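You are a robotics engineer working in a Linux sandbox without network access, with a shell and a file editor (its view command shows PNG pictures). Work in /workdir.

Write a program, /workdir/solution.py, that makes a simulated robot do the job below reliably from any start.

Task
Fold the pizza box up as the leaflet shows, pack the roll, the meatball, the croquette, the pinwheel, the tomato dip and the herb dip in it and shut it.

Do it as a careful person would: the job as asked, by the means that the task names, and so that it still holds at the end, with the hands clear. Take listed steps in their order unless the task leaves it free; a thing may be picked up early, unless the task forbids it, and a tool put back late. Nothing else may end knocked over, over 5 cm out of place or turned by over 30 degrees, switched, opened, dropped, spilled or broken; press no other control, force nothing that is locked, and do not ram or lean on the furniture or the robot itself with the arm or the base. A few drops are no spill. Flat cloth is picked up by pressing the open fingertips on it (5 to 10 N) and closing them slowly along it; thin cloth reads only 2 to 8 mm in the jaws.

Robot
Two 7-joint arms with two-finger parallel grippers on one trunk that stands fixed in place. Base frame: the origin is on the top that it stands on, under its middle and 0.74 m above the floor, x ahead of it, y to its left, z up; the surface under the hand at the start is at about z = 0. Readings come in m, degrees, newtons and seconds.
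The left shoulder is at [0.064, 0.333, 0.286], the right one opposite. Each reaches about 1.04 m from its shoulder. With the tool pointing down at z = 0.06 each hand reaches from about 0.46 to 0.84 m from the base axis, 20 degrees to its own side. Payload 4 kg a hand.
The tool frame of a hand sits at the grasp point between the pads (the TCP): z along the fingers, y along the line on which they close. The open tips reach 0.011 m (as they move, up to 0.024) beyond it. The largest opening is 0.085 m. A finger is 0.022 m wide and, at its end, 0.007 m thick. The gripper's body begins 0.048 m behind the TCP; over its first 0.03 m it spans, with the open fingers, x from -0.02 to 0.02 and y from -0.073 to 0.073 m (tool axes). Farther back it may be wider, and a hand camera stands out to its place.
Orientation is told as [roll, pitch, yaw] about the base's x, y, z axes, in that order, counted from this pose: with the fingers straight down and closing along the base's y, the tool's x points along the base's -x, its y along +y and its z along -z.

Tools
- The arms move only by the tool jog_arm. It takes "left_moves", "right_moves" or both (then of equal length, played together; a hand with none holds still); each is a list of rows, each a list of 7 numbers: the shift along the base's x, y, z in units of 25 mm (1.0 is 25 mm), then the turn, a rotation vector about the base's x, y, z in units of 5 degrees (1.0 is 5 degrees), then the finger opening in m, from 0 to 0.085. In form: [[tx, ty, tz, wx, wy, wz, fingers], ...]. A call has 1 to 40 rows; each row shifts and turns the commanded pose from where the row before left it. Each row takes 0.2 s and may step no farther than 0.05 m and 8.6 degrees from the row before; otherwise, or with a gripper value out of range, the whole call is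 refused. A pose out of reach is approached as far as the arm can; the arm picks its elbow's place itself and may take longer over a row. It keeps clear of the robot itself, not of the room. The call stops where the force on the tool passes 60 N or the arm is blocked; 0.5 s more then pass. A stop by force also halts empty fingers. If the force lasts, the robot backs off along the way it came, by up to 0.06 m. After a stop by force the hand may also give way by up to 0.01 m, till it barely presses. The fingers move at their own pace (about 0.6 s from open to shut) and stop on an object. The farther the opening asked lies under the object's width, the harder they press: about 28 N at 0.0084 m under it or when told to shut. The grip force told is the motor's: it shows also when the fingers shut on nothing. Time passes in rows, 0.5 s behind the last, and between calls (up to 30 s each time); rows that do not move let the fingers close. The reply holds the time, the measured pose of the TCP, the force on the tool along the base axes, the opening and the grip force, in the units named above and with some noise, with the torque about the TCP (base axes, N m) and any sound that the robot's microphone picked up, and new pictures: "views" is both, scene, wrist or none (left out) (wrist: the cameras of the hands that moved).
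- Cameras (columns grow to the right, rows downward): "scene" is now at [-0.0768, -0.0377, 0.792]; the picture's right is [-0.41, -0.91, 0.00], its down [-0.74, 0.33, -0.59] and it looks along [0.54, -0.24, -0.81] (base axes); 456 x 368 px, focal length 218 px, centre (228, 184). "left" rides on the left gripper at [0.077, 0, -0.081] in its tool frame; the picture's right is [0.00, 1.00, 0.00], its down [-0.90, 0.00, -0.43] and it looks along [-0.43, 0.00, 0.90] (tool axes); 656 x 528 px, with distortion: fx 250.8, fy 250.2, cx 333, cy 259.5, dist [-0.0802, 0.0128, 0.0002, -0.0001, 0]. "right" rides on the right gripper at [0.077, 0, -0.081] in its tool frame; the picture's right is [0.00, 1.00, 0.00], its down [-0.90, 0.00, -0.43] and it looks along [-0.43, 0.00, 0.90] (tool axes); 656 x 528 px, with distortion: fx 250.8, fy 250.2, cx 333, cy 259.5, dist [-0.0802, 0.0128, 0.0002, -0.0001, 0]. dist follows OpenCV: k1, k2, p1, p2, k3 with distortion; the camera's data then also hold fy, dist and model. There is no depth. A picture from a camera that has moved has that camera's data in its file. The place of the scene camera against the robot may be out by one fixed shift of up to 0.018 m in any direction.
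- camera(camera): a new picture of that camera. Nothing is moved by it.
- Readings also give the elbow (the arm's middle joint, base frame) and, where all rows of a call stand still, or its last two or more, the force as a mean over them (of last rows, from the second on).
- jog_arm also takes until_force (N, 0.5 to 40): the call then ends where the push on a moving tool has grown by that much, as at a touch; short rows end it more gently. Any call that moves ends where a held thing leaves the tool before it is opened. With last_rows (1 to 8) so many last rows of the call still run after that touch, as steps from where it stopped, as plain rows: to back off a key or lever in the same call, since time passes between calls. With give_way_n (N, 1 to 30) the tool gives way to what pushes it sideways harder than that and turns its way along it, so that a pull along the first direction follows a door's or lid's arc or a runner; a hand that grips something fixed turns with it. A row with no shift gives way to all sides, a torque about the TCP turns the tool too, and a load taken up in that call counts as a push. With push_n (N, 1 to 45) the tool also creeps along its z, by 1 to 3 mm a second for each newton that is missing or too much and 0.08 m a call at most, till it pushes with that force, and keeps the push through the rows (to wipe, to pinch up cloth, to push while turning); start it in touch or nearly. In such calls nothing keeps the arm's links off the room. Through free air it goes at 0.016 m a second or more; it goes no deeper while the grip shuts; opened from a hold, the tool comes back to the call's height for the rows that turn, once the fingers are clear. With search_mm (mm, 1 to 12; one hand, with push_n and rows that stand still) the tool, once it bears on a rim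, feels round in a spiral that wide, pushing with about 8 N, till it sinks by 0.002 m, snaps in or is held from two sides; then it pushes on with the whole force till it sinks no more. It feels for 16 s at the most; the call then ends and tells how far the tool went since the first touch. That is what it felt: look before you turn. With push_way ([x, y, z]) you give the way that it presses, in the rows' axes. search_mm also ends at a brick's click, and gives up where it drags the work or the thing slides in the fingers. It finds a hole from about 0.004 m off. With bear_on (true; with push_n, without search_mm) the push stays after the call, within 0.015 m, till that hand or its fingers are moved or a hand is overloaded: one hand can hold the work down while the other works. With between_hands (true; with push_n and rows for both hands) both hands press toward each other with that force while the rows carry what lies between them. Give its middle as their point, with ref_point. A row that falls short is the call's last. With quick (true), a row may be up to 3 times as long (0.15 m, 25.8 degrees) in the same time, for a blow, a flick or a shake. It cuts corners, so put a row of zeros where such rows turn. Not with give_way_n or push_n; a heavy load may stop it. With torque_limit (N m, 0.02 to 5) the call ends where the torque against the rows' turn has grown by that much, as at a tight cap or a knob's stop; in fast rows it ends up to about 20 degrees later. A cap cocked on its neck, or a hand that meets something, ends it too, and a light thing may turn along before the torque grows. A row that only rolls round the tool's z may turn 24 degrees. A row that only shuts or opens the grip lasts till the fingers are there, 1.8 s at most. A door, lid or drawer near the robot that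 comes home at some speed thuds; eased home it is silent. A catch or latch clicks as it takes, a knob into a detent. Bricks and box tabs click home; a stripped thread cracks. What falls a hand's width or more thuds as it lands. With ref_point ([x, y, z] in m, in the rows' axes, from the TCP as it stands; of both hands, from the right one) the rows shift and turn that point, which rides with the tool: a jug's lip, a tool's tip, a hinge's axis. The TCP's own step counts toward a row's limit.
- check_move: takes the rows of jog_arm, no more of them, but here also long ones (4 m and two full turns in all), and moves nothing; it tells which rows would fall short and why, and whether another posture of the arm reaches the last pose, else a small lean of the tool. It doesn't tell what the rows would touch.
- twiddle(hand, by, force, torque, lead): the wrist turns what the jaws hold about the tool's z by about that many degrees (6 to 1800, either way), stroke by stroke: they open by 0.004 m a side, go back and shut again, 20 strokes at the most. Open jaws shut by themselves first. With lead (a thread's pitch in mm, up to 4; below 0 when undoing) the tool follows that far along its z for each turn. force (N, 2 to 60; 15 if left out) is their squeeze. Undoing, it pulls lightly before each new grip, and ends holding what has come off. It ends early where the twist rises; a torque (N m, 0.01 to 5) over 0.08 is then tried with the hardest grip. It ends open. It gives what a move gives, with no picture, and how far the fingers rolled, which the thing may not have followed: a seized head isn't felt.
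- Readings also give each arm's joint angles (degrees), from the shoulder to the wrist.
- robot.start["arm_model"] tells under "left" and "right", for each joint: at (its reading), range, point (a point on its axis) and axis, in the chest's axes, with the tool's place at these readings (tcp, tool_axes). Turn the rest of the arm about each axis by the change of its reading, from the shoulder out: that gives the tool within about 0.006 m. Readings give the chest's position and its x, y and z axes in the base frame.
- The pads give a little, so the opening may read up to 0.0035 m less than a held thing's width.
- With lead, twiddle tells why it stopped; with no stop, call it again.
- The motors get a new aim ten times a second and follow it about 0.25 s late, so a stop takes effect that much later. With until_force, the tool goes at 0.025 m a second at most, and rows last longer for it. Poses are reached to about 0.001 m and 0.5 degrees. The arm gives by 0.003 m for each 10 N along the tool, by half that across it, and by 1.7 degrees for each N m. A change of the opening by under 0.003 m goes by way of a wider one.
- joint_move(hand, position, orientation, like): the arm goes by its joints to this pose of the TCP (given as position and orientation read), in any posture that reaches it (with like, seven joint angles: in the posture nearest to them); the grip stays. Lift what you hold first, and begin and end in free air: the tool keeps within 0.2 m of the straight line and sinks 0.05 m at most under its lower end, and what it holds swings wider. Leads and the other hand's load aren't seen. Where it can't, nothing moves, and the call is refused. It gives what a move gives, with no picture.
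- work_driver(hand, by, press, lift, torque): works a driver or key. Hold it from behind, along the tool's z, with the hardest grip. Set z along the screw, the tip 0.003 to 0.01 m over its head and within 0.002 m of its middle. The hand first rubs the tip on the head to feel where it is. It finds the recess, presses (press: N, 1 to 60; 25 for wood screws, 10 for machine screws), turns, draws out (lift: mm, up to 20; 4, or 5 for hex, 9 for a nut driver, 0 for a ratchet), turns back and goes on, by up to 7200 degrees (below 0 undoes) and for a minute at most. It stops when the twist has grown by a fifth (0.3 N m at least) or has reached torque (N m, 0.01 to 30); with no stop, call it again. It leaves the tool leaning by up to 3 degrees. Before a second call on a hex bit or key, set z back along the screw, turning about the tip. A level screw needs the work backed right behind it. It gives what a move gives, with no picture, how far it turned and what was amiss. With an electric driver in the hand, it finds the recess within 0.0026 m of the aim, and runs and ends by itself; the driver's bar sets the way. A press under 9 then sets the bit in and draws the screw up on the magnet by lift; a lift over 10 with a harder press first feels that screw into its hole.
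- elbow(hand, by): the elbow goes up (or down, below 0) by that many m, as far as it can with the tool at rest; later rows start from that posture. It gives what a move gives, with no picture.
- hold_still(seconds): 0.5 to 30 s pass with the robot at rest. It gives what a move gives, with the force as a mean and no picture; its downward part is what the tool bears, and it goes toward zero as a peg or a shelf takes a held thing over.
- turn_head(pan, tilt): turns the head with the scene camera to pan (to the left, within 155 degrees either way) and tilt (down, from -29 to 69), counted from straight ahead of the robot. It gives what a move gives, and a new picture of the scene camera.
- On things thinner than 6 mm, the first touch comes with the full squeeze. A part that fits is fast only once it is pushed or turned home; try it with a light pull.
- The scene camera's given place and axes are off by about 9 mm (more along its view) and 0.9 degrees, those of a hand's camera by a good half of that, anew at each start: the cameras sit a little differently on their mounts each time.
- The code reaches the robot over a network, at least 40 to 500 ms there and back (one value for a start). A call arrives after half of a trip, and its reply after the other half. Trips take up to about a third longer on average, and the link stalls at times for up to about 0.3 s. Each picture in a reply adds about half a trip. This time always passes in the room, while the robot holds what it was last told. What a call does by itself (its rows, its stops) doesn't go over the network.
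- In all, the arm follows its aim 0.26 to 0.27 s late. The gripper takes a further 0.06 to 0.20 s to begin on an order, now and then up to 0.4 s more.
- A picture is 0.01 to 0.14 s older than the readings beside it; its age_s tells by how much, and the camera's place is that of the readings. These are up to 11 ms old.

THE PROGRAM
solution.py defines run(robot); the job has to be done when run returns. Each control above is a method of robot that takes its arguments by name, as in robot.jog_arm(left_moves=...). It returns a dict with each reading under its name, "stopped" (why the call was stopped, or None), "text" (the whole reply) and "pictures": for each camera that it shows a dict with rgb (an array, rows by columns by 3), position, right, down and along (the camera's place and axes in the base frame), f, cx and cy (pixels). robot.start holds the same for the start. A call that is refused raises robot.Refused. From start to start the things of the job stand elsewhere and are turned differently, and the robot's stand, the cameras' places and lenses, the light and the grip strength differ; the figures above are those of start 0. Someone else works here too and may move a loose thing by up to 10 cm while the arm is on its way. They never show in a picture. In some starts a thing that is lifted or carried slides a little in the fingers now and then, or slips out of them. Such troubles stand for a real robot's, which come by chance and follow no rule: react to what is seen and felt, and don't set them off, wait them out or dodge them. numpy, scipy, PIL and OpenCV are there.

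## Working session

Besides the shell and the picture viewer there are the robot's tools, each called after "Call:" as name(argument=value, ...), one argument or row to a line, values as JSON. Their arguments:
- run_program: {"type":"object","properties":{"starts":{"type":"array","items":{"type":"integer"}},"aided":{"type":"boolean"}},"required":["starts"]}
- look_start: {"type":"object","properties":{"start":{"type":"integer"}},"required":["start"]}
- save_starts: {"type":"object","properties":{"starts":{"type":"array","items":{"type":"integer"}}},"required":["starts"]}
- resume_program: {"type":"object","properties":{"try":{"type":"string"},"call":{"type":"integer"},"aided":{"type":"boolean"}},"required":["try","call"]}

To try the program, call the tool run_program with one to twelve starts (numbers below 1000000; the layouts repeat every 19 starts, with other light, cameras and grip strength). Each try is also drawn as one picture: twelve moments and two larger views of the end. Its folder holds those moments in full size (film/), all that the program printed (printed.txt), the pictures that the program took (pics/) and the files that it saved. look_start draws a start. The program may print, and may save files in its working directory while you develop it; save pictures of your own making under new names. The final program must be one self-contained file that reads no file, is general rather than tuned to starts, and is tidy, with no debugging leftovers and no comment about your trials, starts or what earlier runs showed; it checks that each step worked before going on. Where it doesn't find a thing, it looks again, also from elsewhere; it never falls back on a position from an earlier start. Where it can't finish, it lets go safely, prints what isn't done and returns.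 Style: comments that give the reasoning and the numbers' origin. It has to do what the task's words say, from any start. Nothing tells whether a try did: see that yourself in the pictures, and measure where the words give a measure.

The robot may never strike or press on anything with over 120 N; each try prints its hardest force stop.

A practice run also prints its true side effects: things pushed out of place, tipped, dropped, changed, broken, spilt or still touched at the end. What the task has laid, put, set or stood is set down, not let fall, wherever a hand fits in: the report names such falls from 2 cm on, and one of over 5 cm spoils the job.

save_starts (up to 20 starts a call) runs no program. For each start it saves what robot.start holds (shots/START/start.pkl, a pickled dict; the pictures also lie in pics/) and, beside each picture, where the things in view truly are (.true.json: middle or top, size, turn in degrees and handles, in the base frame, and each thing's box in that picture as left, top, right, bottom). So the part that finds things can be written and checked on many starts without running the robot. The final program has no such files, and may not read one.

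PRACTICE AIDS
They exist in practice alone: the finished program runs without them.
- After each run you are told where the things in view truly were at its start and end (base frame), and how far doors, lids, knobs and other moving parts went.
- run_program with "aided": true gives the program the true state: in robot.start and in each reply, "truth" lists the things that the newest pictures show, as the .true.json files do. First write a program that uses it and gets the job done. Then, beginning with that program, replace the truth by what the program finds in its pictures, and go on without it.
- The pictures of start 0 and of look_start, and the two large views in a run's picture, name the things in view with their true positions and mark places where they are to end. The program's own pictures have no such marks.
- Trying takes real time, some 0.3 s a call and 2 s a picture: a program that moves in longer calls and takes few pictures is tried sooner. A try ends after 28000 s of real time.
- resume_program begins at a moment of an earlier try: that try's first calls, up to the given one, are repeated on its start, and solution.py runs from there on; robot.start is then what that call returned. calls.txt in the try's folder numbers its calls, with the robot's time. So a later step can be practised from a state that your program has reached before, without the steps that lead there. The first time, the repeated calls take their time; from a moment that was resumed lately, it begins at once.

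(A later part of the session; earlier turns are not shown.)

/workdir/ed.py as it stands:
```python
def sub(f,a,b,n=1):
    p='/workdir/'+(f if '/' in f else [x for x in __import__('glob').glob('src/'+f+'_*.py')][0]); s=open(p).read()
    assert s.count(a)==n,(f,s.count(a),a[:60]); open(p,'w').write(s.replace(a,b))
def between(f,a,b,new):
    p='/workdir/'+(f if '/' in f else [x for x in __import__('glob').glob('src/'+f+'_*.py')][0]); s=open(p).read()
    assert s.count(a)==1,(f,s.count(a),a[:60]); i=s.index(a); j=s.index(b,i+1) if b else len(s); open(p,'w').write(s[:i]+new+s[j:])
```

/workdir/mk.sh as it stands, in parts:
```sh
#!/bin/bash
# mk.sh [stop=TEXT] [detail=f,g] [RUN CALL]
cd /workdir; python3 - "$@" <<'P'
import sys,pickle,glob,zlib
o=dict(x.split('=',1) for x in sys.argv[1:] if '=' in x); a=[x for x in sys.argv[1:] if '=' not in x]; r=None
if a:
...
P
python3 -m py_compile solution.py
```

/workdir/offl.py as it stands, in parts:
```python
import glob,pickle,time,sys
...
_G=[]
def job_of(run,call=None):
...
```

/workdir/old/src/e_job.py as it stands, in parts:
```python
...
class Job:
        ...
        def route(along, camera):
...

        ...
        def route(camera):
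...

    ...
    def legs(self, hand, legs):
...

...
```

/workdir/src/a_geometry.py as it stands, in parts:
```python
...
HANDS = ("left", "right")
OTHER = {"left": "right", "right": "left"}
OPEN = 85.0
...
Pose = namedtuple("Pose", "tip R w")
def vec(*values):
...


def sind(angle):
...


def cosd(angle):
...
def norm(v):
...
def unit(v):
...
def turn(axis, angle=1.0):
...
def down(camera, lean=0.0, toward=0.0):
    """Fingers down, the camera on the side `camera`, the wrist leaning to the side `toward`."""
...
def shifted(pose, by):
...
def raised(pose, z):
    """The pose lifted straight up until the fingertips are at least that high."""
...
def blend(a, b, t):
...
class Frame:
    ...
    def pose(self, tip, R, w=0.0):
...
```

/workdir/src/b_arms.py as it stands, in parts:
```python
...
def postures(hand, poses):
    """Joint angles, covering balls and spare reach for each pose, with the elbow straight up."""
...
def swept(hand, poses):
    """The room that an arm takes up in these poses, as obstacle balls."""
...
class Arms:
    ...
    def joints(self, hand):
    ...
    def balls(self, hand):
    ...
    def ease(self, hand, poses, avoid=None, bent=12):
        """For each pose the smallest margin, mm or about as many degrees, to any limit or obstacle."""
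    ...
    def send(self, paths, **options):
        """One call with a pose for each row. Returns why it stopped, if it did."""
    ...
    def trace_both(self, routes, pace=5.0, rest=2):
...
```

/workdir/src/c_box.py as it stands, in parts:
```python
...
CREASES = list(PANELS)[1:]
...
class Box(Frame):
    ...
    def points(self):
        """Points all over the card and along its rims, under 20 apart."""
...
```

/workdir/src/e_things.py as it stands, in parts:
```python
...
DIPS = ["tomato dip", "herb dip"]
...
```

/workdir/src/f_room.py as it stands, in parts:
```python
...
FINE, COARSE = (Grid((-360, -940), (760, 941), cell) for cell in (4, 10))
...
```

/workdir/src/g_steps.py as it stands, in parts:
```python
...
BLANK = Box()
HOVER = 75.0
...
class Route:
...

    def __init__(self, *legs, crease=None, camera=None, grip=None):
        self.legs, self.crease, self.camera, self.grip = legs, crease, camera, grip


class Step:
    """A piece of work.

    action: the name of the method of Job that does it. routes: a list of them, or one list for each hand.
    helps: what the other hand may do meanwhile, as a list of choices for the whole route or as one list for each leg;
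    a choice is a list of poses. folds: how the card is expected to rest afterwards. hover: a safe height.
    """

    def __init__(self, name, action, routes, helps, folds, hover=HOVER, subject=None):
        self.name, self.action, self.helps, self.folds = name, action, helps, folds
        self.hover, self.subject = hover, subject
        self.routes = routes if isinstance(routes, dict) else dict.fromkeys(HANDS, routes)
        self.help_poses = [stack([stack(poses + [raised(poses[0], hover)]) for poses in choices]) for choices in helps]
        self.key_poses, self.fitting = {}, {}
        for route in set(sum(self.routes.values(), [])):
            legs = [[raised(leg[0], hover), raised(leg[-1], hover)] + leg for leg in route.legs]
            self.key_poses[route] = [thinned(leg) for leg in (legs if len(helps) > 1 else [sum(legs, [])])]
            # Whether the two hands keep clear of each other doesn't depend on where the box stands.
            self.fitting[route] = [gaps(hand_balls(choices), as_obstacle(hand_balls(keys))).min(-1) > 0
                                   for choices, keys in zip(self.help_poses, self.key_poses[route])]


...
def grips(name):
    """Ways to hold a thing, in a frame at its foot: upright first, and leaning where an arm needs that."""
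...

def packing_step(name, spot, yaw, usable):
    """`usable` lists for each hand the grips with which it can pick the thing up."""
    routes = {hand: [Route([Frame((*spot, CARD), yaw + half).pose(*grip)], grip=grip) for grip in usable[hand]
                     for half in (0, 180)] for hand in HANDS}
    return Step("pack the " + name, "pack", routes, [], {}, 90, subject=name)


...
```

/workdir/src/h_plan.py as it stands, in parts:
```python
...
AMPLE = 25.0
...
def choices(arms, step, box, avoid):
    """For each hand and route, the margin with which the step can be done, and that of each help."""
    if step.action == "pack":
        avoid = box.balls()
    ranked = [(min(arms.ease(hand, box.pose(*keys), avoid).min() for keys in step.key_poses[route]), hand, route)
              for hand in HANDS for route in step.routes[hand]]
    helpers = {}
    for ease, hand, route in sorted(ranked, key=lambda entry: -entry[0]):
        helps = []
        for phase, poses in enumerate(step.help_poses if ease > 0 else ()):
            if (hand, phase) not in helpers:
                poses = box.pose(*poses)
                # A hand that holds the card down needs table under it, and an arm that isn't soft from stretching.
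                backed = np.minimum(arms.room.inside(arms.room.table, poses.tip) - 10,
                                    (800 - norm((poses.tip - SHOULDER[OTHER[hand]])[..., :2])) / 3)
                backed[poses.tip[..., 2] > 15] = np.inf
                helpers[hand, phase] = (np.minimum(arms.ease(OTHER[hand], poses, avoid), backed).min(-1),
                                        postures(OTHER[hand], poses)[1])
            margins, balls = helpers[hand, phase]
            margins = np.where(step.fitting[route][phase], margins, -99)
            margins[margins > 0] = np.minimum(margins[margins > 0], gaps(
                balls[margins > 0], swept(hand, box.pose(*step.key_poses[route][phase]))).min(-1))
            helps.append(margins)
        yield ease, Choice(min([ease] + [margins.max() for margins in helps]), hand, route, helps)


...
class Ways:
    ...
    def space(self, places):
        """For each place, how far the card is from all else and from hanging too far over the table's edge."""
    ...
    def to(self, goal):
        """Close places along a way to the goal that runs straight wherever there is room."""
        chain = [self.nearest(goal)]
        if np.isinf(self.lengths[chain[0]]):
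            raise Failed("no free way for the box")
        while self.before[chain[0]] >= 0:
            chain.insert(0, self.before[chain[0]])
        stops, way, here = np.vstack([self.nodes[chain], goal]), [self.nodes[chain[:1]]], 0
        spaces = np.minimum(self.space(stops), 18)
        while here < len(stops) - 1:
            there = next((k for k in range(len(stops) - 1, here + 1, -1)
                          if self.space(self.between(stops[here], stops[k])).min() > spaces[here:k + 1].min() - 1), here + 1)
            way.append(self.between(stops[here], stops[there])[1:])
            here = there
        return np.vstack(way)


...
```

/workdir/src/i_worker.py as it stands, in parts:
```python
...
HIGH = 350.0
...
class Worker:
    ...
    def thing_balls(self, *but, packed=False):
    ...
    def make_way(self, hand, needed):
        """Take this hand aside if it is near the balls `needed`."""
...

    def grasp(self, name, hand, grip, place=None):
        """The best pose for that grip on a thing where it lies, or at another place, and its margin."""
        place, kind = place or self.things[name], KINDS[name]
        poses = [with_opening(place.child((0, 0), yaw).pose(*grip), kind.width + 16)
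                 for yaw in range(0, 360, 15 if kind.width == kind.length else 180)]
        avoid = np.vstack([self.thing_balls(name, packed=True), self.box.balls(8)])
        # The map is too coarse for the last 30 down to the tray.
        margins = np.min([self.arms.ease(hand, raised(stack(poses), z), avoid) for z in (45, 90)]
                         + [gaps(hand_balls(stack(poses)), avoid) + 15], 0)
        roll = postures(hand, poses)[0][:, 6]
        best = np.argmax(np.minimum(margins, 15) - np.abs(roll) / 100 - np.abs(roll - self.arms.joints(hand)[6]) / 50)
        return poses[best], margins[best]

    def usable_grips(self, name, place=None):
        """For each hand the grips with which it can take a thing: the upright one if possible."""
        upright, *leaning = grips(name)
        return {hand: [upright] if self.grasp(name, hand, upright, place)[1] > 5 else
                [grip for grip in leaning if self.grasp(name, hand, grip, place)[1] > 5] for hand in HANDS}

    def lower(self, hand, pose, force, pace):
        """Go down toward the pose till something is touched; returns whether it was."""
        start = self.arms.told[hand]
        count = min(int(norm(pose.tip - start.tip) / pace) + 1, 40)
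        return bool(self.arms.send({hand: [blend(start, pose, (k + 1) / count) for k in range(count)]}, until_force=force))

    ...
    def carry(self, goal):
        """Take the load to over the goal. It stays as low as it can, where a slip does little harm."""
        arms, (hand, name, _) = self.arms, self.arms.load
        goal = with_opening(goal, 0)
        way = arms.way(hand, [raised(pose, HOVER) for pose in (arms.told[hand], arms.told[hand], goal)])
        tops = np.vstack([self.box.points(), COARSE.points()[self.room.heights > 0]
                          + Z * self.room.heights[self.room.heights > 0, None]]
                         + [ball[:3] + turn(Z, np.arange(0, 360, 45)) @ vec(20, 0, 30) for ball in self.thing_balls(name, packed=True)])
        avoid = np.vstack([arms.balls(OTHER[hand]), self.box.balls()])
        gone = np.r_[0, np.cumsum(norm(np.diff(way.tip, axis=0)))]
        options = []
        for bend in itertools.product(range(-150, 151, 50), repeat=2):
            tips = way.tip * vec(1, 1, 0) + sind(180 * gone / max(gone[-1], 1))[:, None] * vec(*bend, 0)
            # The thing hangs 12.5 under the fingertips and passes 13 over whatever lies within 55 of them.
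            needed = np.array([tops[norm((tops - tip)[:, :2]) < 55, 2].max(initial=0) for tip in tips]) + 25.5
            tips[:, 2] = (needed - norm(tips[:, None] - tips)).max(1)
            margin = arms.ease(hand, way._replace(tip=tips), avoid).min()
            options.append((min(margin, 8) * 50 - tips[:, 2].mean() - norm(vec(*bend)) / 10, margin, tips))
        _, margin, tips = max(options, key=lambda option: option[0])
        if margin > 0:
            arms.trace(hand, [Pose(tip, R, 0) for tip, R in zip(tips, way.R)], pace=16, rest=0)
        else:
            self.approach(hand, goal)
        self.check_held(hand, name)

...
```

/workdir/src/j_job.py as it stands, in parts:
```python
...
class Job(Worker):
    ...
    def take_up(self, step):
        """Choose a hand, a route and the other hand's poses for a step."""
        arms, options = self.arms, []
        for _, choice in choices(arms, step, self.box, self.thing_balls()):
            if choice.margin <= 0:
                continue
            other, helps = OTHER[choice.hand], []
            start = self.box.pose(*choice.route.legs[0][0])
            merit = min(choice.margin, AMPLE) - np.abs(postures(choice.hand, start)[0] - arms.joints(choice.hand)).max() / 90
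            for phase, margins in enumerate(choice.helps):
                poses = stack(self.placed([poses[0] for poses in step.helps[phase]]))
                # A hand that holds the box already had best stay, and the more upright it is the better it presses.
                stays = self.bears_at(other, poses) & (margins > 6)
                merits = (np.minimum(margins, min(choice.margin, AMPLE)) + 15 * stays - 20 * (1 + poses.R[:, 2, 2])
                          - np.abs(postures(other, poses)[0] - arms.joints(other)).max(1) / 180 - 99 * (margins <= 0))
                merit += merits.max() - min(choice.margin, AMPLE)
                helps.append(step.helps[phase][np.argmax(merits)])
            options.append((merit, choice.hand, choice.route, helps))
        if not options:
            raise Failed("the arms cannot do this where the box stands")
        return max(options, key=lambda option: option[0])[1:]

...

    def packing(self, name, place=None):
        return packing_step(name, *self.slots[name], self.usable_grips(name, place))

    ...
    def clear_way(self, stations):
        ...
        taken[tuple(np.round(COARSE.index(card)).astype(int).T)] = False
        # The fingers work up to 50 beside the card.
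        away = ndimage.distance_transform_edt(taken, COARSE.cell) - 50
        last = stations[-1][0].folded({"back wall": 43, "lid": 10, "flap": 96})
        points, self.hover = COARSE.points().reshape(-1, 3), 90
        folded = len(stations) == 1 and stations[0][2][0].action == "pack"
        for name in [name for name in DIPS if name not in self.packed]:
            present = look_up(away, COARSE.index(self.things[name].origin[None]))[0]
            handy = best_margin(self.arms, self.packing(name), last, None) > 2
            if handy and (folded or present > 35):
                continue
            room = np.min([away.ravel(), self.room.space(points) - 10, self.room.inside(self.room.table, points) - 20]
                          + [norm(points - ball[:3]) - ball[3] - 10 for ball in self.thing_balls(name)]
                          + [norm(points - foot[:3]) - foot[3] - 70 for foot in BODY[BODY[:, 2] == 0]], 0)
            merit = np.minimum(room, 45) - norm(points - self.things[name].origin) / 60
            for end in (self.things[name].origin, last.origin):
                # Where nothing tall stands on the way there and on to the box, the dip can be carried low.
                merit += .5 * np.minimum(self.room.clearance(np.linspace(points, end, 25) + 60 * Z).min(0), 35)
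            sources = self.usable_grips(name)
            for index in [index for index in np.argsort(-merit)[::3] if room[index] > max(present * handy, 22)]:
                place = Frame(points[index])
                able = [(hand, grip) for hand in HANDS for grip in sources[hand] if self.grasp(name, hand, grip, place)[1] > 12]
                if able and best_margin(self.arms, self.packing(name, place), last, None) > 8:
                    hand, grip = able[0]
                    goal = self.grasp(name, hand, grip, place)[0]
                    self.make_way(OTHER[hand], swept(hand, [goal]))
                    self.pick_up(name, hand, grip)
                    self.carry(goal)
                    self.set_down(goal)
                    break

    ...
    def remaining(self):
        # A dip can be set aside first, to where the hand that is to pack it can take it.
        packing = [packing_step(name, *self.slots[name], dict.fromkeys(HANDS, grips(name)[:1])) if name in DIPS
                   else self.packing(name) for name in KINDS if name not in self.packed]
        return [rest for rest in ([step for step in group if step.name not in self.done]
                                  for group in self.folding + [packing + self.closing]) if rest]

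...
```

```bash
cd /workdir && cat > e1.py <<'E'
from ed import *
sub('g','''crease=None, camera=None, grip=None):
        self.legs, self.crease, self.camera, self.grip = legs, crease, camera, grip''','''crease=None, camera=None, grip=None):
        self.legs, self.crease, self.camera, self.grip = legs, crease, camera, grip''')
sub('g','''hover: a safe height.
    """

    def __init__(self, name, action, routes, helps, folds, hover=HOVER, subject=None):''','''hover: a safe height.
    subject: the panel or thing that is worked on. source: the point from which a thing has to be fetched.
    """

    def __init__(self, name, action, routes, helps, folds, hover=HOVER, subject=None, source=None):''')
sub('g','self.hover, self.subject = hover, subject','self.hover, self.subject, self.source = hover, subject, source')
sub('g','def packing_step(name, spot, yaw, usable):','def packing_step(name, spot, yaw, usable, source=None):')
sub('g','''{}, 90, subject=name)''','''{}, 90, name, source)''')
sub('h','''    if step.action == "pack":
        avoid = box.balls()
    ranked = [(min(arms.ease(hand, box.pose(*keys), avoid).min() for keys in step.key_poses[route]), hand, route)
''','''    beside = np.inf
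    if step.action == "pack":
        avoid = box.balls()
    if step.source is not None:
        # The hand, 65 to each side, has to get down to the thing beside the leaning lid.
        beside = norm(avoid[:, :2] - step.source[:2]).min(initial=np.inf) - 65
    ranked = [(min(beside, *(arms.ease(hand, box.pose(*keys), avoid).min() for keys in step.key_poses[route])), hand, route)
''')
sub('i','''    def grasp(self, name, hand, grip, place=None):
        """The best pose for that grip on a thing where it lies, or at another place, and its margin."""''','''    def grasp(self, name, hand, grip, place=None, box=None):
        """The best pose for that grip on a thing and its margin, with thing and box as they are or at other places."""''')
sub('i','self.box.balls(8)])','(box or self.box).balls(8)])')
between('i','    def usable_grips(','    def lower(','''    def usable_grips(self, name, place=None, box=None):
        """For each hand the grips with which it can take a thing: the upright one if possible."""
        def usable(hand, some):
            return [grip for grip in some if self.grasp(name, hand, grip, place, box)[1] > 5]

        return {hand: usable(hand, grips(name)[:1]) or usable(hand, grips(name)[1:]) for hand in HANDS}

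''')
sub('j','''    def packing(self, name, place=None):
        return packing_step(name, *self.slots[name], self.usable_grips(name, place))''','''    def packing(self, name, place=None, box=None):
        return packing_step(name, *self.slots[name], self.usable_grips(name, place, box))''')
sub('j','self.packing(name), last, None) > 2','self.packing(name, box=last), last, None) > 2')
sub('j','self.packing(name, place), last','self.packing(name, place, last), last')
between('j','''        # A dip can be set aside first''','''        return [rest''','''        # A dip can be set aside first, to where the hand that is to pack it can take it. The food stays on its tray.
        packing = [packing_step(name, *self.slots[name], dict.fromkeys(HANDS, grips(name)[:1])) if name in DIPS else
                   packing_step(name, *self.slots[name], self.usable_grips(name, box=BLANK), self.things[name].origin)
                   for name in KINDS if name not in self.packed]
''')
E
python3 e1.py; cat t27.py; ls runs | tail -42 | tr '\n' ' '
```

```text
from offl import *
for run in sys.argv[1:]:
    j=job_of(run); t=time.time()
    try:
        st=plan_stations(j.arms,j.remaining(),j.box,j.thing_balls(*DIPS))
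        b=st[-1][0].folded({"back wall": 43, "lid": 10, "flap": 96,**dict.fromkeys(WINGS,48)})
        print(run,f'{time.time()-t:.0f}s',' | '.join(f"({b.origin[0]:.0f},{b.origin[1]:.0f},{b.yaw:.0f}) {len(ss)}" for b,w,ss in st),'tuck',round(best_margin(j.arms,j.closing[0],b,j.thing_balls(*DIPS))),flush=True)
    except Failed as e: print(run,e,flush=True)
059_start18 059_start2 059_start4 059_start5 059_start7 060_start10 060_start12 060_start13 060_start15 060_start16 060_start3 060_start6 060_start9 061_start9 062_start12 062_start19 062_start20 062_start30 062_start33 062_start34 062_start37 062_start8 063_start37 064_start37 065_start38 065_start39 065_start41 065_start44 065_start48 065_start49 065_start51 065_start56 066_start56 067_start40 067_start42 067_start43 067_start45 067_start46 067_start47 067_start54 067_start55 068_start46 
```

```bash
cd /workdir && export OMP_NUM_THREADS=1 OPENBLAS_NUM_THREADS=1; (timeout 560 python3 t27.py 065_38 065_39 067_40 065_41 067_42 067_43 065_44 067_45 067_46 067_47 > o1.txt 2>&1 &) ; timeout 560 python3 t27.py 065_48 065_49 062_12 065_51 062_33 062_34 067_54 067_55 065_56 > o2.txt 2>&1; sleep 15; cat o1.txt o2.txt
```

```text
065_38 34s (233,-250,81) 0 | (353,-250,81) 1 | (353,-110,171) 11 | (293,-190,-153) 3 | (353,-110,135) 9 tuck 21
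065_39 41s (263,-312,75) 0 | (343,-352,75) 1 | (363,-112,171) 11 | (323,-152,-165) 3 | (343,-72,147) 9 tuck 17
067_40 45s (212,-285,90) 0 | (352,-125,90) 1 | (352,-105,174) 11 | (272,-245,-24) 4 | (352,-25,-180) 8 tuck 26
065_41 33s (245,-352,76) 0 | (345,-352,76) 1 | (365,-152,148) 11 | (305,-132,-158) 3 | (365,-92,136) 9 tuck 20
067_42 27s (221,418,75) 0 | (441,198,75) 5 | (341,218,9) 7 | (441,198,33) 12 tuck 19
067_43 38s (295,-373,78) 0 | (355,-313,78) 1 | (355,-113,174) 11 | (275,-233,-24) 4 | (355,-33,174) 8 tuck 28
065_44 36s (218,-276,76) 0 | (338,-356,76) 1 | (358,-116,172) 11 | (278,-136,-152) 3 | (338,-56,160) 9 tuck 21
067_45 46s (234,353,-94) 0 | (314,313,-94) 1 | (394,273,38) 9 | (354,373,170) 3 | (334,193,-28) 2 | (414,133,56) 9 tuck 27
067_46 36s (192,66,74) 0 | (252,66,74) 5 | (252,66,32) 7 | (192,206,-160) 1 | (252,-34,-10) 3 | (252,46,8) 8 tuck 20
065_48 39s (219,-289,84) 0 | (299,-109,84) 1 | (299,-109,150) 10 | (279,-209,-18) 5 | (299,-49,168) 8 tuck 25
065_49 47s (197,-82,-107) 0 | (237,-102,-107) 1 | (417,-182,145) 7 | (357,-222,43) 5 | (417,-122,157) 3 | (417,-142,145) 8 tuck 26
062_12 25s (219,422,-86) 0 | (339,382,-86) 3 | (399,302,-170) 10 | (459,242,40) 11 tuck 17
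065_51 32s (334,-410,98) 0 | (334,-390,98) 5 | (334,-190,176) 7 | (354,-90,170) 3 | (354,-110,134) 9 tuck 21
062_33 38s (277,352,-95) 0 | (317,312,-95) 1 | (377,272,37) 9 | (397,332,175) 3 | (457,212,37) 11 tuck 12
062_34 36s (229,-211,74) 0 | (249,-191,74) 1 | (349,-111,170) 11 | (289,-131,-154) 3 | (349,-51,164) 9 tuck 24
067_54 46s (231,363,-92) 0 | (331,263,-92) 1 | (391,263,40) 9 | (331,363,166) 3 | (351,163,-26) 2 | (451,163,52) 9 tuck 28
067_55 33s (238,-305,121) 0 | (338,-145,121) 5 | (358,-285,13) 8 | (278,-225,-23) 3 | (358,-25,-179) 8 tuck 27
065_56 25s (218,-145,-71) 0 | (338,-165,-71) 5 | (358,-165,37) 8 | (358,-65,169) 11 tuck 14
```

```bash
cd /workdir && ./mk.sh 067_46 677 && echo ok
```

```text
ok
```

Call:
resume_program(
  try="067_start46",
  call=677,
  aided=true,
)

```text
start 46: the program ran to its end; ended at 1927 s after 247 calls; force stops 0; side effects: none; picture: runs/069_start46/film.png
truly, at the start (base frame, m): pizza box middle [0.193, 0.066, 0.002], turned 74.0 degrees; roll middle [0.233, -0.247, 0.019], turned -4.0 degrees; pizza box inside top [0.191, 0.066, 0.003], turned 74.0 degrees; meatball middle [0.232, -0.175, 0.019], turned -4.0 degrees; croquette middle [0.153, -0.248, 0.017], turned -4.0 degrees; pinwheel middle [0.152, -0.176, 0.014], turned -4.0 degrees; tomato dip middle [0.187, 0.311, 0.015], turned 104.0 degrees; herb dip middle [0.232, 0.407, 0.015], turned 86.0 degrees; pizza box right front ear middle [0.319, 0.152, 0.002], turned to 0.0 degrees (shut 90.0, open 0.0); pizza box inner wall middle [0.331, 0.027, 0.002], turned to -0.0 degrees (shut 90.0, open 0.0); pizza box right side middle [0.224, 0.178, 0.002], turned to 0.0 degrees (shut 90.0, open 0.0); pizza box left front ear middle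 [0.256, -0.073, 0.002], turned to 0.0 degrees (shut 90.0, open 0.0); pizza box wall top middle [0.309, 0.034, 0.002], turned to -0.0 degrees (shut 90.0, open 0.0); pizza box front wall middle [0.286, 0.04, 0.002], turned to -0.0 degrees (shut 90.0, open 0.0); baking tray middle [0.193, -0.212, 0.006], turned 91.0 degrees; pizza box left side middle [0.162, -0.046, 0.002], turned to 0.0 degrees (shut 90.0, open 0.0)
truly, at the end (base frame, m): pizza box inside top [0.254, 0.012, 0.003], turned -3.0 degrees; pizza box wall top middle [0.249, -0.063, 0.041], turned to 94.7 degrees (shut 90.0, open 0.0); pizza box lid middle [0.254, 0.015, 0.038], turned to 92.1 degrees (shut 90.0, open 0.0); pizza box inner wall middle [0.249, -0.059, 0.021], turned to 84.3 degrees (shut 90.0, open 0.0); pizza box front wall middle [0.249, -0.066, 0.022], turned to 89.3 degrees (shut 90.0, open 0.0); pizza box lid flap middle [0.25, -0.053, 0.019], turned to 97.7 degrees (shut 90.0, open 0.0); pizza box left lid wing middle [0.161, 0.019, 0.023], turned to 87.2 degrees (shut 90.0, open 0.0); pizza box right lid wing middle [0.346, 0.008, 0.023], turned to 87.2 degrees (shut 90.0, open 0.0); pizza box left side middle [0.157, 0.016, 0.022], turned to 89.7 degrees (shut 90.0, open 0.0); pizza box right side middle [0.35, 0.005, 0.022], turned to 89.7 degrees (shut 90.0, open 0.0); pizza box back wall middle [0.258, 0.087, 0.022], turned to 90.7 degrees (shut 90.0, open 0.0); baking tray middle [0.193, -0.212, 0.006], turned 91.0 degrees
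truly, parts that move: pizza box right front ear turns from 90 (shut) to 0 (open) degrees: 0 at the start, 0 to 89.5 on the way, 89.5 at the end; pizza box inner wall turns from 90 (shut) to 0 (open) degrees: -0 at the start, -0 to 84.3 on the way, 84.3 at the end; pizza box right side turns from 90 (shut) to 0 (open) degrees: 0 at the start, 0 to 89.8 on the way, 89.7 at the end; pizza box left front ear turns from 90 (shut) to 0 (open) degrees: 0 at the start, 0 to 89.5 on the way, 89.5 at the end; pizza box wall top turns from 90 (shut) to 0 (open) degrees: -0 at the start, -0 to 94.7 on the way, 94.7 at the end; pizza box front wall turns from 90 (shut) to 0 (open) degrees: -0 at the start, -0 to 89.8 on the way, 89.3 at the end; pizza box left side turns from 90 (shut) to 0 (open) degrees: 0 at the start, 0 to 89.8 on the way, 89.7 at the end; pizza box left back ear turns from 90 (shut) to 0 (open) degrees: 90.4 at the start, 90.4 to 92.3 on the way, 92.3 at the end
Trying again: the tomato dip is out of this hand's reach
Trying again: a move was stopped: stopped in row 7 (left hand): the held thing left the tool; the commanded pose is now the measured one
```

```bash
cd /workdir && ./lg 069_46 | grep -v "^-" | cut -c1-200 | head -70
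```

```text
== survey at call 677
PLAN 11s (249,23,170) 0 | (249,23,2) 8
L#685 (249,26,170.1) met94/93 err[0.1 -0.9] 0.1 FW=89(89) WT=85(95) IW=94(84) BW=42(40) L=8(9) F=98 LS=89(90) LFE=89(90) LBE=93(90) LW=46(45) RS=89 RFE=89 RBE=95 RW=46
L#694 (243,24,-3.6) met93/94 err[0.3 -0.2] 0.2 WT=85(95) IW=94(84) F=93(98) RW=41
L#699 (243,24,-3.7) met95/97 err[-0.2 -0.2] 0.2 WT=85(95)
L#707 (249,23,2.2) met94/96 err[-0.3 -0.3] 0.0
== moved at call 707
T#713 tom(300,-450)e76.2
FAILED spot tomato dip
T#743 rol(233,-247)e0.4 mea(233,-175)e0.6 cro(153,-248)e0.5y-1 pin(153,-175)e0.8 her(240,430)e0.4 tom(275,-377)e0.5
T#746 tom(275,-377)e0.5
FAILED #746 pack the tomato dip : the tomato dip is out of this hand's reach
L#749 (250,23,2.1) met78/93 err[1. -0.1] 0.1 WT=85(95) IW=94(84) F=90(98) RBE=102 RW=48(45)
PLAN 0s (250,23,2) 8
T#755 tom(275,-377)e0.5
L#763 (249,22,2.0) met95/87 err[-0. -1.1] -0.1 WT=85(95) IW=94(84)
!#766 1626s lower l[-0.2 32.1 19.] w48.7 F[-0.2 -0.1 -0.3] stopped in row 10 (left hand): the force on the tool changed by as much as was asked; the commanded pose now lies on the row's line, as far 
== pack the tomato dip at call 768
T#773 her(240,430)e0.6
!#777 1648s carry l[11.4 404. 40.5] w0.0 F[0.8 -0.3 0.6] stopped in row 7 (left hand): the held thing left the tool; the commanded pose is now the measured one
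FAILED #777 pack the herb dip : a move was stopped: stopped in row 7 (left hand): the held thing left the tool; the commanded pose is now the measured one
L#781 (249,22,1.9) met94/89 err[0. -0.9] -0.1
T#783 her(235,429)e0.2
PLAN 0s (249,22,2) 7
T#786 her(235,429)e0.2
L#794 (249,23,2.1) met90/90 err[0.2 -0.6] -0.0 WT=85(95) IW=94(84) RBE=97(96)
!#797 1693s lower r[0.4 -27.8 18.6] w47.2 F[-0.5 -0.3 0.8] stopped in row 11 (right hand): the force on the tool changed by as much as was asked; the commanded pose now lies on the row's line, as far
== pack the herb dip at call 799
T#801 rol(231,-247)e2.5
L#809 (249,23,2.3) met97/97 err[0.3 0.2] 0.1 WT=85(95) IW=94(84)
!#812 1722s lower r[-59.7 -25.5 14.9] w41.4 F[-0.4 -0.3 0.8] stopped in row 9 (right hand): the force on the tool changed by as much as was asked; the commanded pose now lies on the row's line, as far
== pack the roll at call 814
T#817 mea(233,-174)e1.2
L#824 (249,23,2.3) met92/92 err[0.3 0.2] 0.2 WT=85(95) IW=94(84)
!#827 1750s lower r[-60.2 32.4 14.9] w34.2 F[-0.3 -0.3 -0.1] stopped in row 11 (right hand): the force on the tool changed by as much as was asked; the commanded pose now lies on the row's line, as fa
== pack the meatball at call 829
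T#836 cro(152,-248)e0.6y-2
L#843 (249,23,2.0) met95/95 err[-0.1 -0.3] -0.2 WT=85(95) IW=94(84)
!#846 1791s lower l[57.6 32.8 14.4] w27.0 F[0.2 -0.2 0.3] stopped in row 8 (left hand): the force on the tool changed by as much as was asked; the commanded pose now lies on the row's line, as far a
== pack the croquette at call 848
T#851 pin(153,-175)e1.2
L#858 (249,23,2.1) met95/95 err[-0.5 -0.2] -0.0 WT=85(95) IW=94(84)
!#861 1818s lower l[58. -25.6 11.6] w41.6 F[-0.1 -0.1 0.2] stopped in row 10 (left hand): the force on the tool changed by as much as was asked; the commanded pose now lies on the row's line, as far 
== pack the pinwheel at call 863
L#870 (249,24,2.0) met97/97 err[-0.3 0.5] -0.1 WT=85(95) IW=94(84)
L#879 (249,22,2.1) met96/97 err[-0.4 -1.1] 0.0 WT=85(95) IW=94(84)
L#889 (248,23,1.6) met95/95 err[-0.3 0.4] 0.3 WT=85(95) IW=94(84) BW=92(91) L=37(38)
L#906 (253,14,-3.1) met97/98/98/93 err[-0.2 1.] 0.2 WT=85(95) IW=94(84) BW=92(91) L=66(68) LBE=87 LW=95(87) RW=81(87)
== tuck in the wings at call 906
L#911 (254,13,-3.5) met97/97 err[0.2 -0.2] -0.2 WT=85(95) IW=94(84) F=95(98) LW=95(87)
L#924 (254,12,-3.4) met98/98/99/99 err[0.4 -0.2] -0.1 WT=85(95) IW=94(84) L=88(92) LW=95(87)
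== press the lid shut at call 924
DONE
END 1926s cpu 39 mem 280
```

```bash
cd /workdir && cat src/[a-k]*.py > /tmp/final.py; awk 'length>120{print FILENAME":"FNR": "$0}' src/*.py; python3 - <<'E'
import ast,re,collections
s=open('/tmp/final.py').read(); t=ast.parse(s)
names=collections.Counter(re.findall(r'[A-Za-z_]\w*',re.sub(r'#.*','',s)))
for n in ast.walk(t):
    if isinstance(n,(ast.FunctionDef,ast.ClassDef)) and names[n.name]<2: print('unused def',n.name)
    if isinstance(n,ast.Name) and isinstance(n.ctx,ast.Store) and names[n.id]<2: print('unused',n.id)
    if isinstance(n,ast.Attribute) and isinstance(n.ctx,ast.Store) and names[n.attr]<2: print('unused attr',n.attr)
    if isinstance(n,(ast.Import,ast.ImportFrom)):
        for a in n.names:
            if names[(a.asname or a.name)]<2: print('import',a.name)
    if isinstance(n,ast.FunctionDef):
        used={x.id for x in ast.walk(n) if isinstance(x,ast.Name) and isinstance(x.ctx,ast.Load)}
        for a in n.args.args:
            if a.arg not in used and a.arg!='self': print('arg',n.name,a.arg)
        for x in ast.walk(n):
            if isinstance(x,ast.Name) and isinstance(x.ctx,ast.Store) and x.id not in used and x.id!='_': print('local',n.name,x.id)
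E
python3 -m pyflakes /tmp/final.py 2>&1 | head; sed -n 1,50p src/a_geometry.py
```

```text
src/d_sight.py:282:     loose = {name: 15 if name in expected else .6 * doubt for name in CREASES if guess.folds[name] and name not in fixed}
src/g_steps.py:146:                     [hook(frame, camera, *point) for point in pinch], crease=frame, camera=camera) for camera in (90, 270)]
src/g_steps.py:173:         """A grip on the flap, whose crease is 183 from the back wall's. The pull keeps the lid's own crease straight."""
src/g_steps.py:212:     return Pose(vec(side * (93.5 + out) - across[0], v, z - drop) + across / 2 + tilt @ Y * 11, tilt @ down(camera), OPEN)
src/g_steps.py:234:                     for v, z, less in ((-75, 43, 0), (-75, 51, 0), (-120, 83, 8))] for u in (-30, 30) for lean in (14, 24)]
src/h_plan.py:16:     ranked = [(min(beside, *(arms.ease(hand, box.pose(*keys), avoid).min() for keys in step.key_poses[route])), hand, route)
src/h_plan.py:65:         costs = np.where(self.spaces < min(self.spaces[first], 4) - 4, np.inf, 1 + np.maximum(20 - self.spaces, 0) ** 2 / 16)
src/h_plan.py:74:         self.lengths, self.before = dijkstra(sparse.csr_matrix((lengths, (a, b)), (len(costs),) * 2), False, first, True)
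src/h_plan.py:107:                           if self.space(self.between(stops[here], stops[k])).min() > spaces[here:k + 1].min() - 1), here + 1)
src/h_plan.py:116:     return [BLANK.crease(name, along).pose((-3.4 * (name == "front wall"), 0, 15 + lean / 5), down(camera, lean, toward),
src/i_worker.py:46:             raising[hand] = [shifted(raised(arms.told[hand], HIGH), -unit(outward) * max(0, norm(outward) - 540))._replace(w=0)]
src/i_worker.py:242:             self.make_way(OTHER[hand], np.vstack([swept(hand, poses[::-6])] + [box.balls()[::3] for box in boxes[::-6]]))
src/i_worker.py:293:         return bool(self.arms.send({hand: [blend(start, pose, (k + 1) / count) for k in range(count)]}, until_force=force))
src/i_worker.py:328:                          + [ball[:3] + turn(Z, np.arange(0, 360, 45)) @ vec(20, 0, 30) for ball in self.thing_balls(name, packed=True)])
src/j_job.py:18:             merit = min(choice.margin, AMPLE) - np.abs(postures(choice.hand, start)[0] - arms.joints(choice.hand)).max() / 90
src/j_job.py:69:                 out, z = (length - bite) * cosd(angle) - .5 * bite * sind(angle), (length - .4 * bite) * sind(angle) - .7
src/j_job.py:251:                 arms.trace_both({hand: [shifted(pose, by * across)] for hand, pose, by in zip(legs, poses, extra)}, rest=3)
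src/j_job.py:301:                 able = [(hand, grip) for hand in HANDS for grip in sources[hand] if self.grasp(name, hand, grip, place)[1] > 12]
python3.13: No module named pyflakes
"""Fold a pizza box from its flat blank, pack six things in it and shut it.

Lengths are in mm, angles in degrees and forces in N throughout.
"""
import itertools
import re
from collections import namedtuple

import cv2
import numpy as np
from scipy import ndimage, sparse
from scipy.linalg import block_diag
from scipy.optimize import linear_sum_assignment
from scipy.sparse.csgraph import dijkstra
from scipy.spatial.transform import Rotation


class Failed(Exception):
    """A step did not work."""


class Blocked(Failed):
    """There is no free way for an arm."""


# ---------------------------------------------------------------- geometry

HANDS = ("left", "right")
OTHER = {"left": "right", "right": "left"}
OPEN = 85.0
X, Y, Z = np.eye(3)

# tip: the point midway between the fingertips' ends; R: the tool's axes; w: the opening.
# The fields may also be arrays that hold many poses.
Pose = namedtuple("Pose", "tip R w")


def vec(*values):
    return np.array(values, float)


def sind(angle):
    return np.sin(np.radians(angle))


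def cosd(angle):
    return np.cos(np.radians(angle))


def dot(a, b):
```

```bash
cd /workdir && sed -n '280,284p' src/d_sight.py; sed -n '144,146p;172,174p;205,212p;232,235p' src/g_steps.py; sed -n '112,245p' src/b_arms.py
```

```text
    before = before.folded(fixed)
    guess = before.folded({**expected, **fixed})
    loose = {name: 15 if name in expected else .6 * doubt for name in CREASES if guess.folds[name] and name not in fixed}
    box, met = fit_box(guess, views, 2.5, {**RIGID, **loose})
    # The box may have moved farther, or the card may not have folded. Wrong edges can pass for right ones,
             (2, 27, 5, 30), (2, 20, 0, 24), (2, 12, 0, 24)]
    routes = [Route([hook(frame, camera, *point, 0, 0) for point in roll],
                    [hook(frame, camera, *point) for point in pinch], crease=frame, camera=camera) for camera in (90, 270)]
    def grip(camera, slope, pull, bearing, w=0, back=0, out=19):
        """A grip on the flap, whose crease is 183 from the back wall's. The pull keeps the lid's own crease straight."""
        return frame.pose(vec((183 + pull) * cosd(slope) + out * cosd(bearing) + back, 0,
    """Open fingers, one behind the lid and one beside a wing.

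    That one reaches 28 past the lid. It meets the wing's edge, since on its slanting face it would wedge the box away.
    """
    v, z = on_lid(slope, reach, 1.5)
    tilt = turn(vec(0, cosd(38), -sind(38)), 19 * side)
    across = tilt @ X * side * OPEN
    return Pose(vec(side * (93.5 + out) - across[0], v, z - drop) + across / 2 + tilt @ Y * 11, tilt @ down(camera), OPEN)
    # The other hand first bears on the front wall, and then swings out from under the lid about its wrist.
    front_holds = [[hold(u, v + 11 * cosd(lean), z, lean - less, 270)
                    for v, z, less in ((-75, 43, 0), (-75, 51, 0), (-120, 83, 8))] for u in (-30, 30) for lean in (14, 24)]
    squeezes = [[on_wing(side, camera, slope, 1.2 * out, reach, np.interp(slope, (130, 162), (32, 22)))

    def elbow(self, hand):
        return np.array(self.reply[hand + "_elbow"]) * 1000

    def balls(self, hand):
        return as_obstacle(link_balls(hand, self.elbow(hand), self.measured(hand)))

    def ease(self, hand, poses, avoid=None, bent=12):
        """For each pose the smallest margin, mm or about as many degrees, to any limit or obstacle."""
        joints, balls, spare = postures(hand, poses)
        margins = [((JOINT_LIMITS - np.abs(joints)) * vec(1, 1, 1, 4, 1, 2, 1)).min(-1),
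                   (self.room.clearance(balls) - RADII).min(-1),
                   # A nearly straight wrist or elbow makes the joints race.
                   2 * (joints[..., 5] - bent), spare - 12]
        return np.min(margins + ([] if avoid is None else [gaps(balls, avoid)]), 0)

    def send(self, paths, **options):
        """One call with a pose for each row. Returns why it stopped, if it did."""
        for hand, path in paths.items():
            options[hand + "_moves"] = [
                np.r_[(tcp_of(pose) - tcp_of(last)) / 25, turn_between(last.R, pose.R) / 5,
                      np.clip(pose.w, 0, OPEN) / 1000].tolist() for last, pose in zip([self.told[hand]] + path, path)]
        self.reply = self.robot.jog_arm(**options)
        self.told.update({hand: path[-1] for hand, path in paths.items()})
        self.clicks += sum(heard.count("click") for heard in re.findall("heard:.*", self.reply["text"]))
        short = "out of reach" in self.reply["text"]
        # Rows count from the commanded pose, which a stop sets back to where the hands are.
        for hand in HANDS if self.reply["stopped"] else paths if short else ():
            self.told[hand] = with_opening(self.measured(hand), self.told[hand].w)
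        return self.reply["stopped"] or ("a pose was out of reach" if short else None)

    def play(self, paths):
        """Go through equally long paths of one pose a row."""
        while any(paths.values()):
            aims = dict(self.told)
            stopped = self.send({hand: path[:40] for hand, path in paths.items()})
            if not stopped:
                paths = {hand: path[40:] for hand, path in paths.items()}
            elif "left the tool" in stopped and not self.load:
                # Card that both fingers touch counts as held, so leaving it ends the call. Go on from there,
                # and let a hand that was pressing take up its push again.
                done = int(re.search(r"row (\d+)", stopped + " row 40").group(1))
                rest = {hand: paths[hand][min(done, len(paths[hand]) - 1):] if hand in paths else [aims[hand]]
                        for hand in HANDS}
                count = max(map(len, rest.values()))
                paths = {hand: [blend(self.told[hand], path[0], t)._replace(w=path[0].w) for t in (.25, .5, .75)]
                         + path + path[-1:] * (count - len(path) + 1) for hand, path in rest.items()}
            else:
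                raise (Blocked if "out of reach" in stopped else Failed)("a move was stopped: %s" % stopped)

    def move(self, hand, *poses, pace=25.0, rest=0):
        """Straight lines that start and end gently, at up to `pace` mm a row."""
        path, last = [], self.told[hand]
        for pose in poses:
            length, angle = norm(pose.tip - last.tip), norm(turn_between(last.R, pose.R))
            count = int(max(1.5 * length / pace, angle / 5, np.sqrt(length / 1.5), np.sqrt(angle))) + 1
            path += [blend(last, pose, t * t * (3 - 2 * t)) for t in np.arange(1, count + 1) / count]
            last = pose
        self.play({hand: path + path[-1:] * rest})

    def trace(self, hand, poses, pace=5.0, rest=2):
        """Through the poses at an even pace, for work in contact. Rows at rest give a mean force."""
        self.trace_both({hand: poses}, pace, rest)

    def creep(self, hand, poses):
        """From pose to pose with a pause at each, since creases take a second to yield."""
        for pose in poses:
            self.trace(hand, [pose], rest=5)

    def trace_both(self, routes, pace=5.0, rest=2):
        paths = {hand: [self.told[hand]] for hand in routes}
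        for poses in zip(*routes.values()):
            legs = [(path[-1], pose) for path, pose in zip(paths.values(), poses)]
            count = int(max(max(norm(b.tip - a.tip) / pace, norm(turn_between(a.R, b.R)) / 4) for a, b in legs)) + 1
            for path, (a, b) in zip(paths.values(), legs):
                path += [blend(a, b, t) for t in np.arange(1, count + 1) / count]
        self.play({hand: path[1:] + path[-1:] * rest for hand, path in paths.items()})

    def grip(self, hand, w):
        """Set the opening with the TCP at rest; returns the opening reached."""
        self.play({hand: [with_opening(self.told[hand], w)] * 3})
        return self.measured(hand).w

    def swing(self, hand, pose):
        """A move by the joints, which ends with the elbow straight up."""
        orientation = Rotation.from_matrix(pose.R @ down(180).T).as_euler("xyz", degrees=True)
        try:
            self.reply = self.robot.joint_move(hand=hand, position=(tcp_of(pose) / 1000).tolist(),
                                               orientation=orientation.tolist(),
                                               like=postures(hand, pose)[0].tolist())
        except self.robot.Refused:
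            self.trace(hand, [Pose(*fields) for fields in zip(*self.way(hand, [self.told[hand], pose]))], pace=25)
            return
        self.told[hand] = pose
        if self.reply["stopped"]:
            self.told[hand] = with_opening(self.measured(hand), pose.w)
            raise Failed("a move was stopped: %s" % self.reply["stopped"])

    @staticmethod
    def way(hand, stops):
        """The poses along joint moves through these stops."""
        joints = postures(hand, stops)[0]
        legs = [np.linspace(a, b, int(np.max(np.abs(b - a) / vec(2, 2, 2, 3, 5, 4, 10))) + 3)[1:]
                for a, b in zip(joints, joints[1:])]
        return arm_at(hand, np.vstack(legs), stops[0].w)[1]

    def travel(self, hand, goals, floor, avoid=()):
        """Go to one of the goals, best the first, with the fingertips over `floor` and clear of the other arm."""
        start = self.told[hand]
        if norm(goals[0].tip - start.tip) + norm(turn_between(start.R, goals[0].R)) < 1:
            return
        avoid = np.vstack([self.balls(OTHER[hand]), *avoid])
        wanted = min(12, self.ease(hand, [start, goals[0]._replace(w=start.w)], avoid).min() - 3)
        random = np.random.default_rng(0)
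        best_margin, best = -np.inf, None
        for attempt in range(900):
            # First the direct way, then ever wider detours from both of its ends.
            goal, spread = goals[attempt // 20 % len(goals)]._replace(w=start.w), min(15 + 3 * attempt, 150)
            detours = [shifted(pose, random.normal(0, spread, 3) * vec(1, 1, 0) * random.uniform()
                               + Z * random.uniform(0, 2 * spread)) for pose in (start, goal)] if attempt else []
            if detours and self.ease(hand, detours, avoid).min() < wanted:
                continue
            way = self.way(hand, [start] + detours + [goal])
            margin = min(self.ease(hand, way, avoid, -90).min(), way.tip[:, 2].min() - floor + 20)
            if margin > best_margin:
                best_margin, best = margin, detours + [goal]
            if margin >= wanted:
                break
        if best_margin < min(wanted, 0):
            raise Blocked("no free way for the %s arm" % hand)
        for pose in best:
            self.swing(hand, pose)
```

```bash
cd /workdir && cat > e1.py <<'E'
from ed import *
sub('d','''.6 * doubt for name in CREASES if guess''','''.6 * doubt
             for name in CREASES if guess''')
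sub('g','''for point in pinch], crease=frame, camera=camera) for camera in (90, 270)]''','''for point in pinch], crease=frame, camera=camera)
              for camera in (90, 270)]''')
sub('g',"The pull keeps the lid's own crease straight.","The pull keeps the lid's crease straight.")
sub('g','''    return Pose(vec(side * (93.5 + out) - across[0], v, z - drop) + across / 2 + tilt @ Y * 11, tilt @ down(camera), OPEN)''',
'''    tip = vec(side * (93.5 + out) - across[0], v, z - drop) + across / 2 + tilt @ Y * 11
    return Pose(tip, tilt @ down(camera), OPEN)''')
sub('g','''(-120, 83, 8))] for u in''','''(-120, 83, 8))]
                   for u in''')
sub('h','''    ranked = [(min(beside, *(arms.ease(hand, box.pose(*keys), avoid).min() for keys in step.key_poses[route])), hand, route)
              for hand''','''    ranked = [(min(beside, *(arms.ease(hand, box.pose(*keys), avoid).min() for keys in step.key_poses[route])),
               hand, route) for hand''')
sub('h','''        costs = np.where(self.spaces < min(self.spaces[first], 4) - 4, np.inf, 1 + np.maximum(20 - self.spaces, 0) ** 2 / 16)
''','''        costs = 1 + np.maximum(20 - self.spaces, 0) ** 2 / 16
        costs[self.spaces < min(self.spaces[first], 4) - 4] = np.inf
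''')
sub('h','''        self.lengths, self.before = dijkstra(sparse.csr_matrix((lengths, (a, b)), (len(costs),) * 2), False, first, True)
''','''        graph = sparse.csr_matrix((lengths, (a, b)), (len(costs),) * 2)
        self.lengths, self.before = dijkstra(graph, directed=False, indices=first, return_predecessors=True)
''')
sub('h','''            there = next((k for k in range(len(stops) - 1, here + 1, -1)
                          if self.space(self.between(stops[here], stops[k])).min() > spaces[here:k + 1].min() - 1), here + 1)
''','''            straight = (k for k in range(len(stops) - 1, here + 1, -1)
                        if self.space(self.between(stops[here], stops[k])).min() > spaces[here:k + 1].min() - 1)
            there = next(straight, here + 1)
''')
sub('h','''15 + lean / 5), down(camera, lean, toward),
                                           26 + 80''','''15 + lean / 5),
                                           down(camera, lean, toward), 26 + 80''')
sub('i','''            raising[hand] = [shifted(raised(arms.told[hand], HIGH), -unit(outward) * max(0, norm(outward) - 540))._replace(w=0)]
''','''            inward = -unit(outward) * max(0, norm(outward) - 540)
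            raising[hand] = [shifted(raised(arms.told[hand], HIGH), inward)._replace(w=0)]
''')
sub('i','''            self.make_way(OTHER[hand], np.vstack([swept(hand, poses[::-6])] + [box.balls()[::3] for box in boxes[::-6]]))
''','''            card = [box.balls()[::3] for box in boxes[::-6]]
            self.make_way(OTHER[hand], np.vstack([swept(hand, poses[::-6]), *card]))
''')
sub('i','''        return bool(self.arms.send({hand: [blend(start, pose, (k + 1) / count) for k in range(count)]}, until_force=force))
''','''        path = [blend(start, pose, (k + 1) / count) for k in range(count)]
        return bool(self.arms.send({hand: path}, until_force=force))
''')
sub('i','''        tops = np.vstack([self.box.points(), COARSE.points()[self.room.heights > 0]
                          + Z * self.room.heights[self.room.heights > 0, None]]
                         + [ball[:3] + turn(Z, np.arange(0, 360, 45)) @ vec(20, 0, 30) for ball in self.thing_balls(name, packed=True)])
''','''        rim, heights = turn(Z, np.arange(0, 360, 45)) @ vec(20, 0, 30), self.room.heights
        tops = np.vstack([self.box.points(), COARSE.points()[heights > 0] + Z * heights[heights > 0, None]]
                         + [ball[:3] + rim for ball in self.thing_balls(name, packed=True)])
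''')
sub('j','''            start = self.box.pose(*choice.route.legs[0][0])
            merit = min(choice.margin, AMPLE) - np.abs(postures(choice.hand, start)[0] - arms.joints(choice.hand)).max() / 90
''','''            start = postures(choice.hand, self.box.pose(*choice.route.legs[0][0]))[0]
            merit = min(choice.margin, AMPLE) - np.abs(start - arms.joints(choice.hand)).max() / 90
''')
sub('j','''                out, z = (length - bite) * cosd(angle) - .5 * bite * sind(angle), (length - .4 * bite) * sind(angle) - .7
''','''                out = (length - bite) * cosd(angle) - .5 * bite * sind(angle)
                z = (length - .4 * bite) * sind(angle) - .7
''')
sub('j','''                arms.trace_both({hand: [shifted(pose, by * across)] for hand, pose, by in zip(legs, poses, extra)}, rest=3)
''','''                aims = {hand: [shifted(pose, by * across)] for hand, pose, by in zip(legs, poses, extra)}
                arms.trace_both(aims, rest=3)
''')
sub('j','''for grip in sources[hand] if self.grasp(''','''for grip in sources[hand]
                        if self.grasp(''')
E
python3 e1.py; awk 'length>120{print FILENAME":"FNR": "$0}' src/*.py; ./mk.sh
```

```text
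(no output)
```

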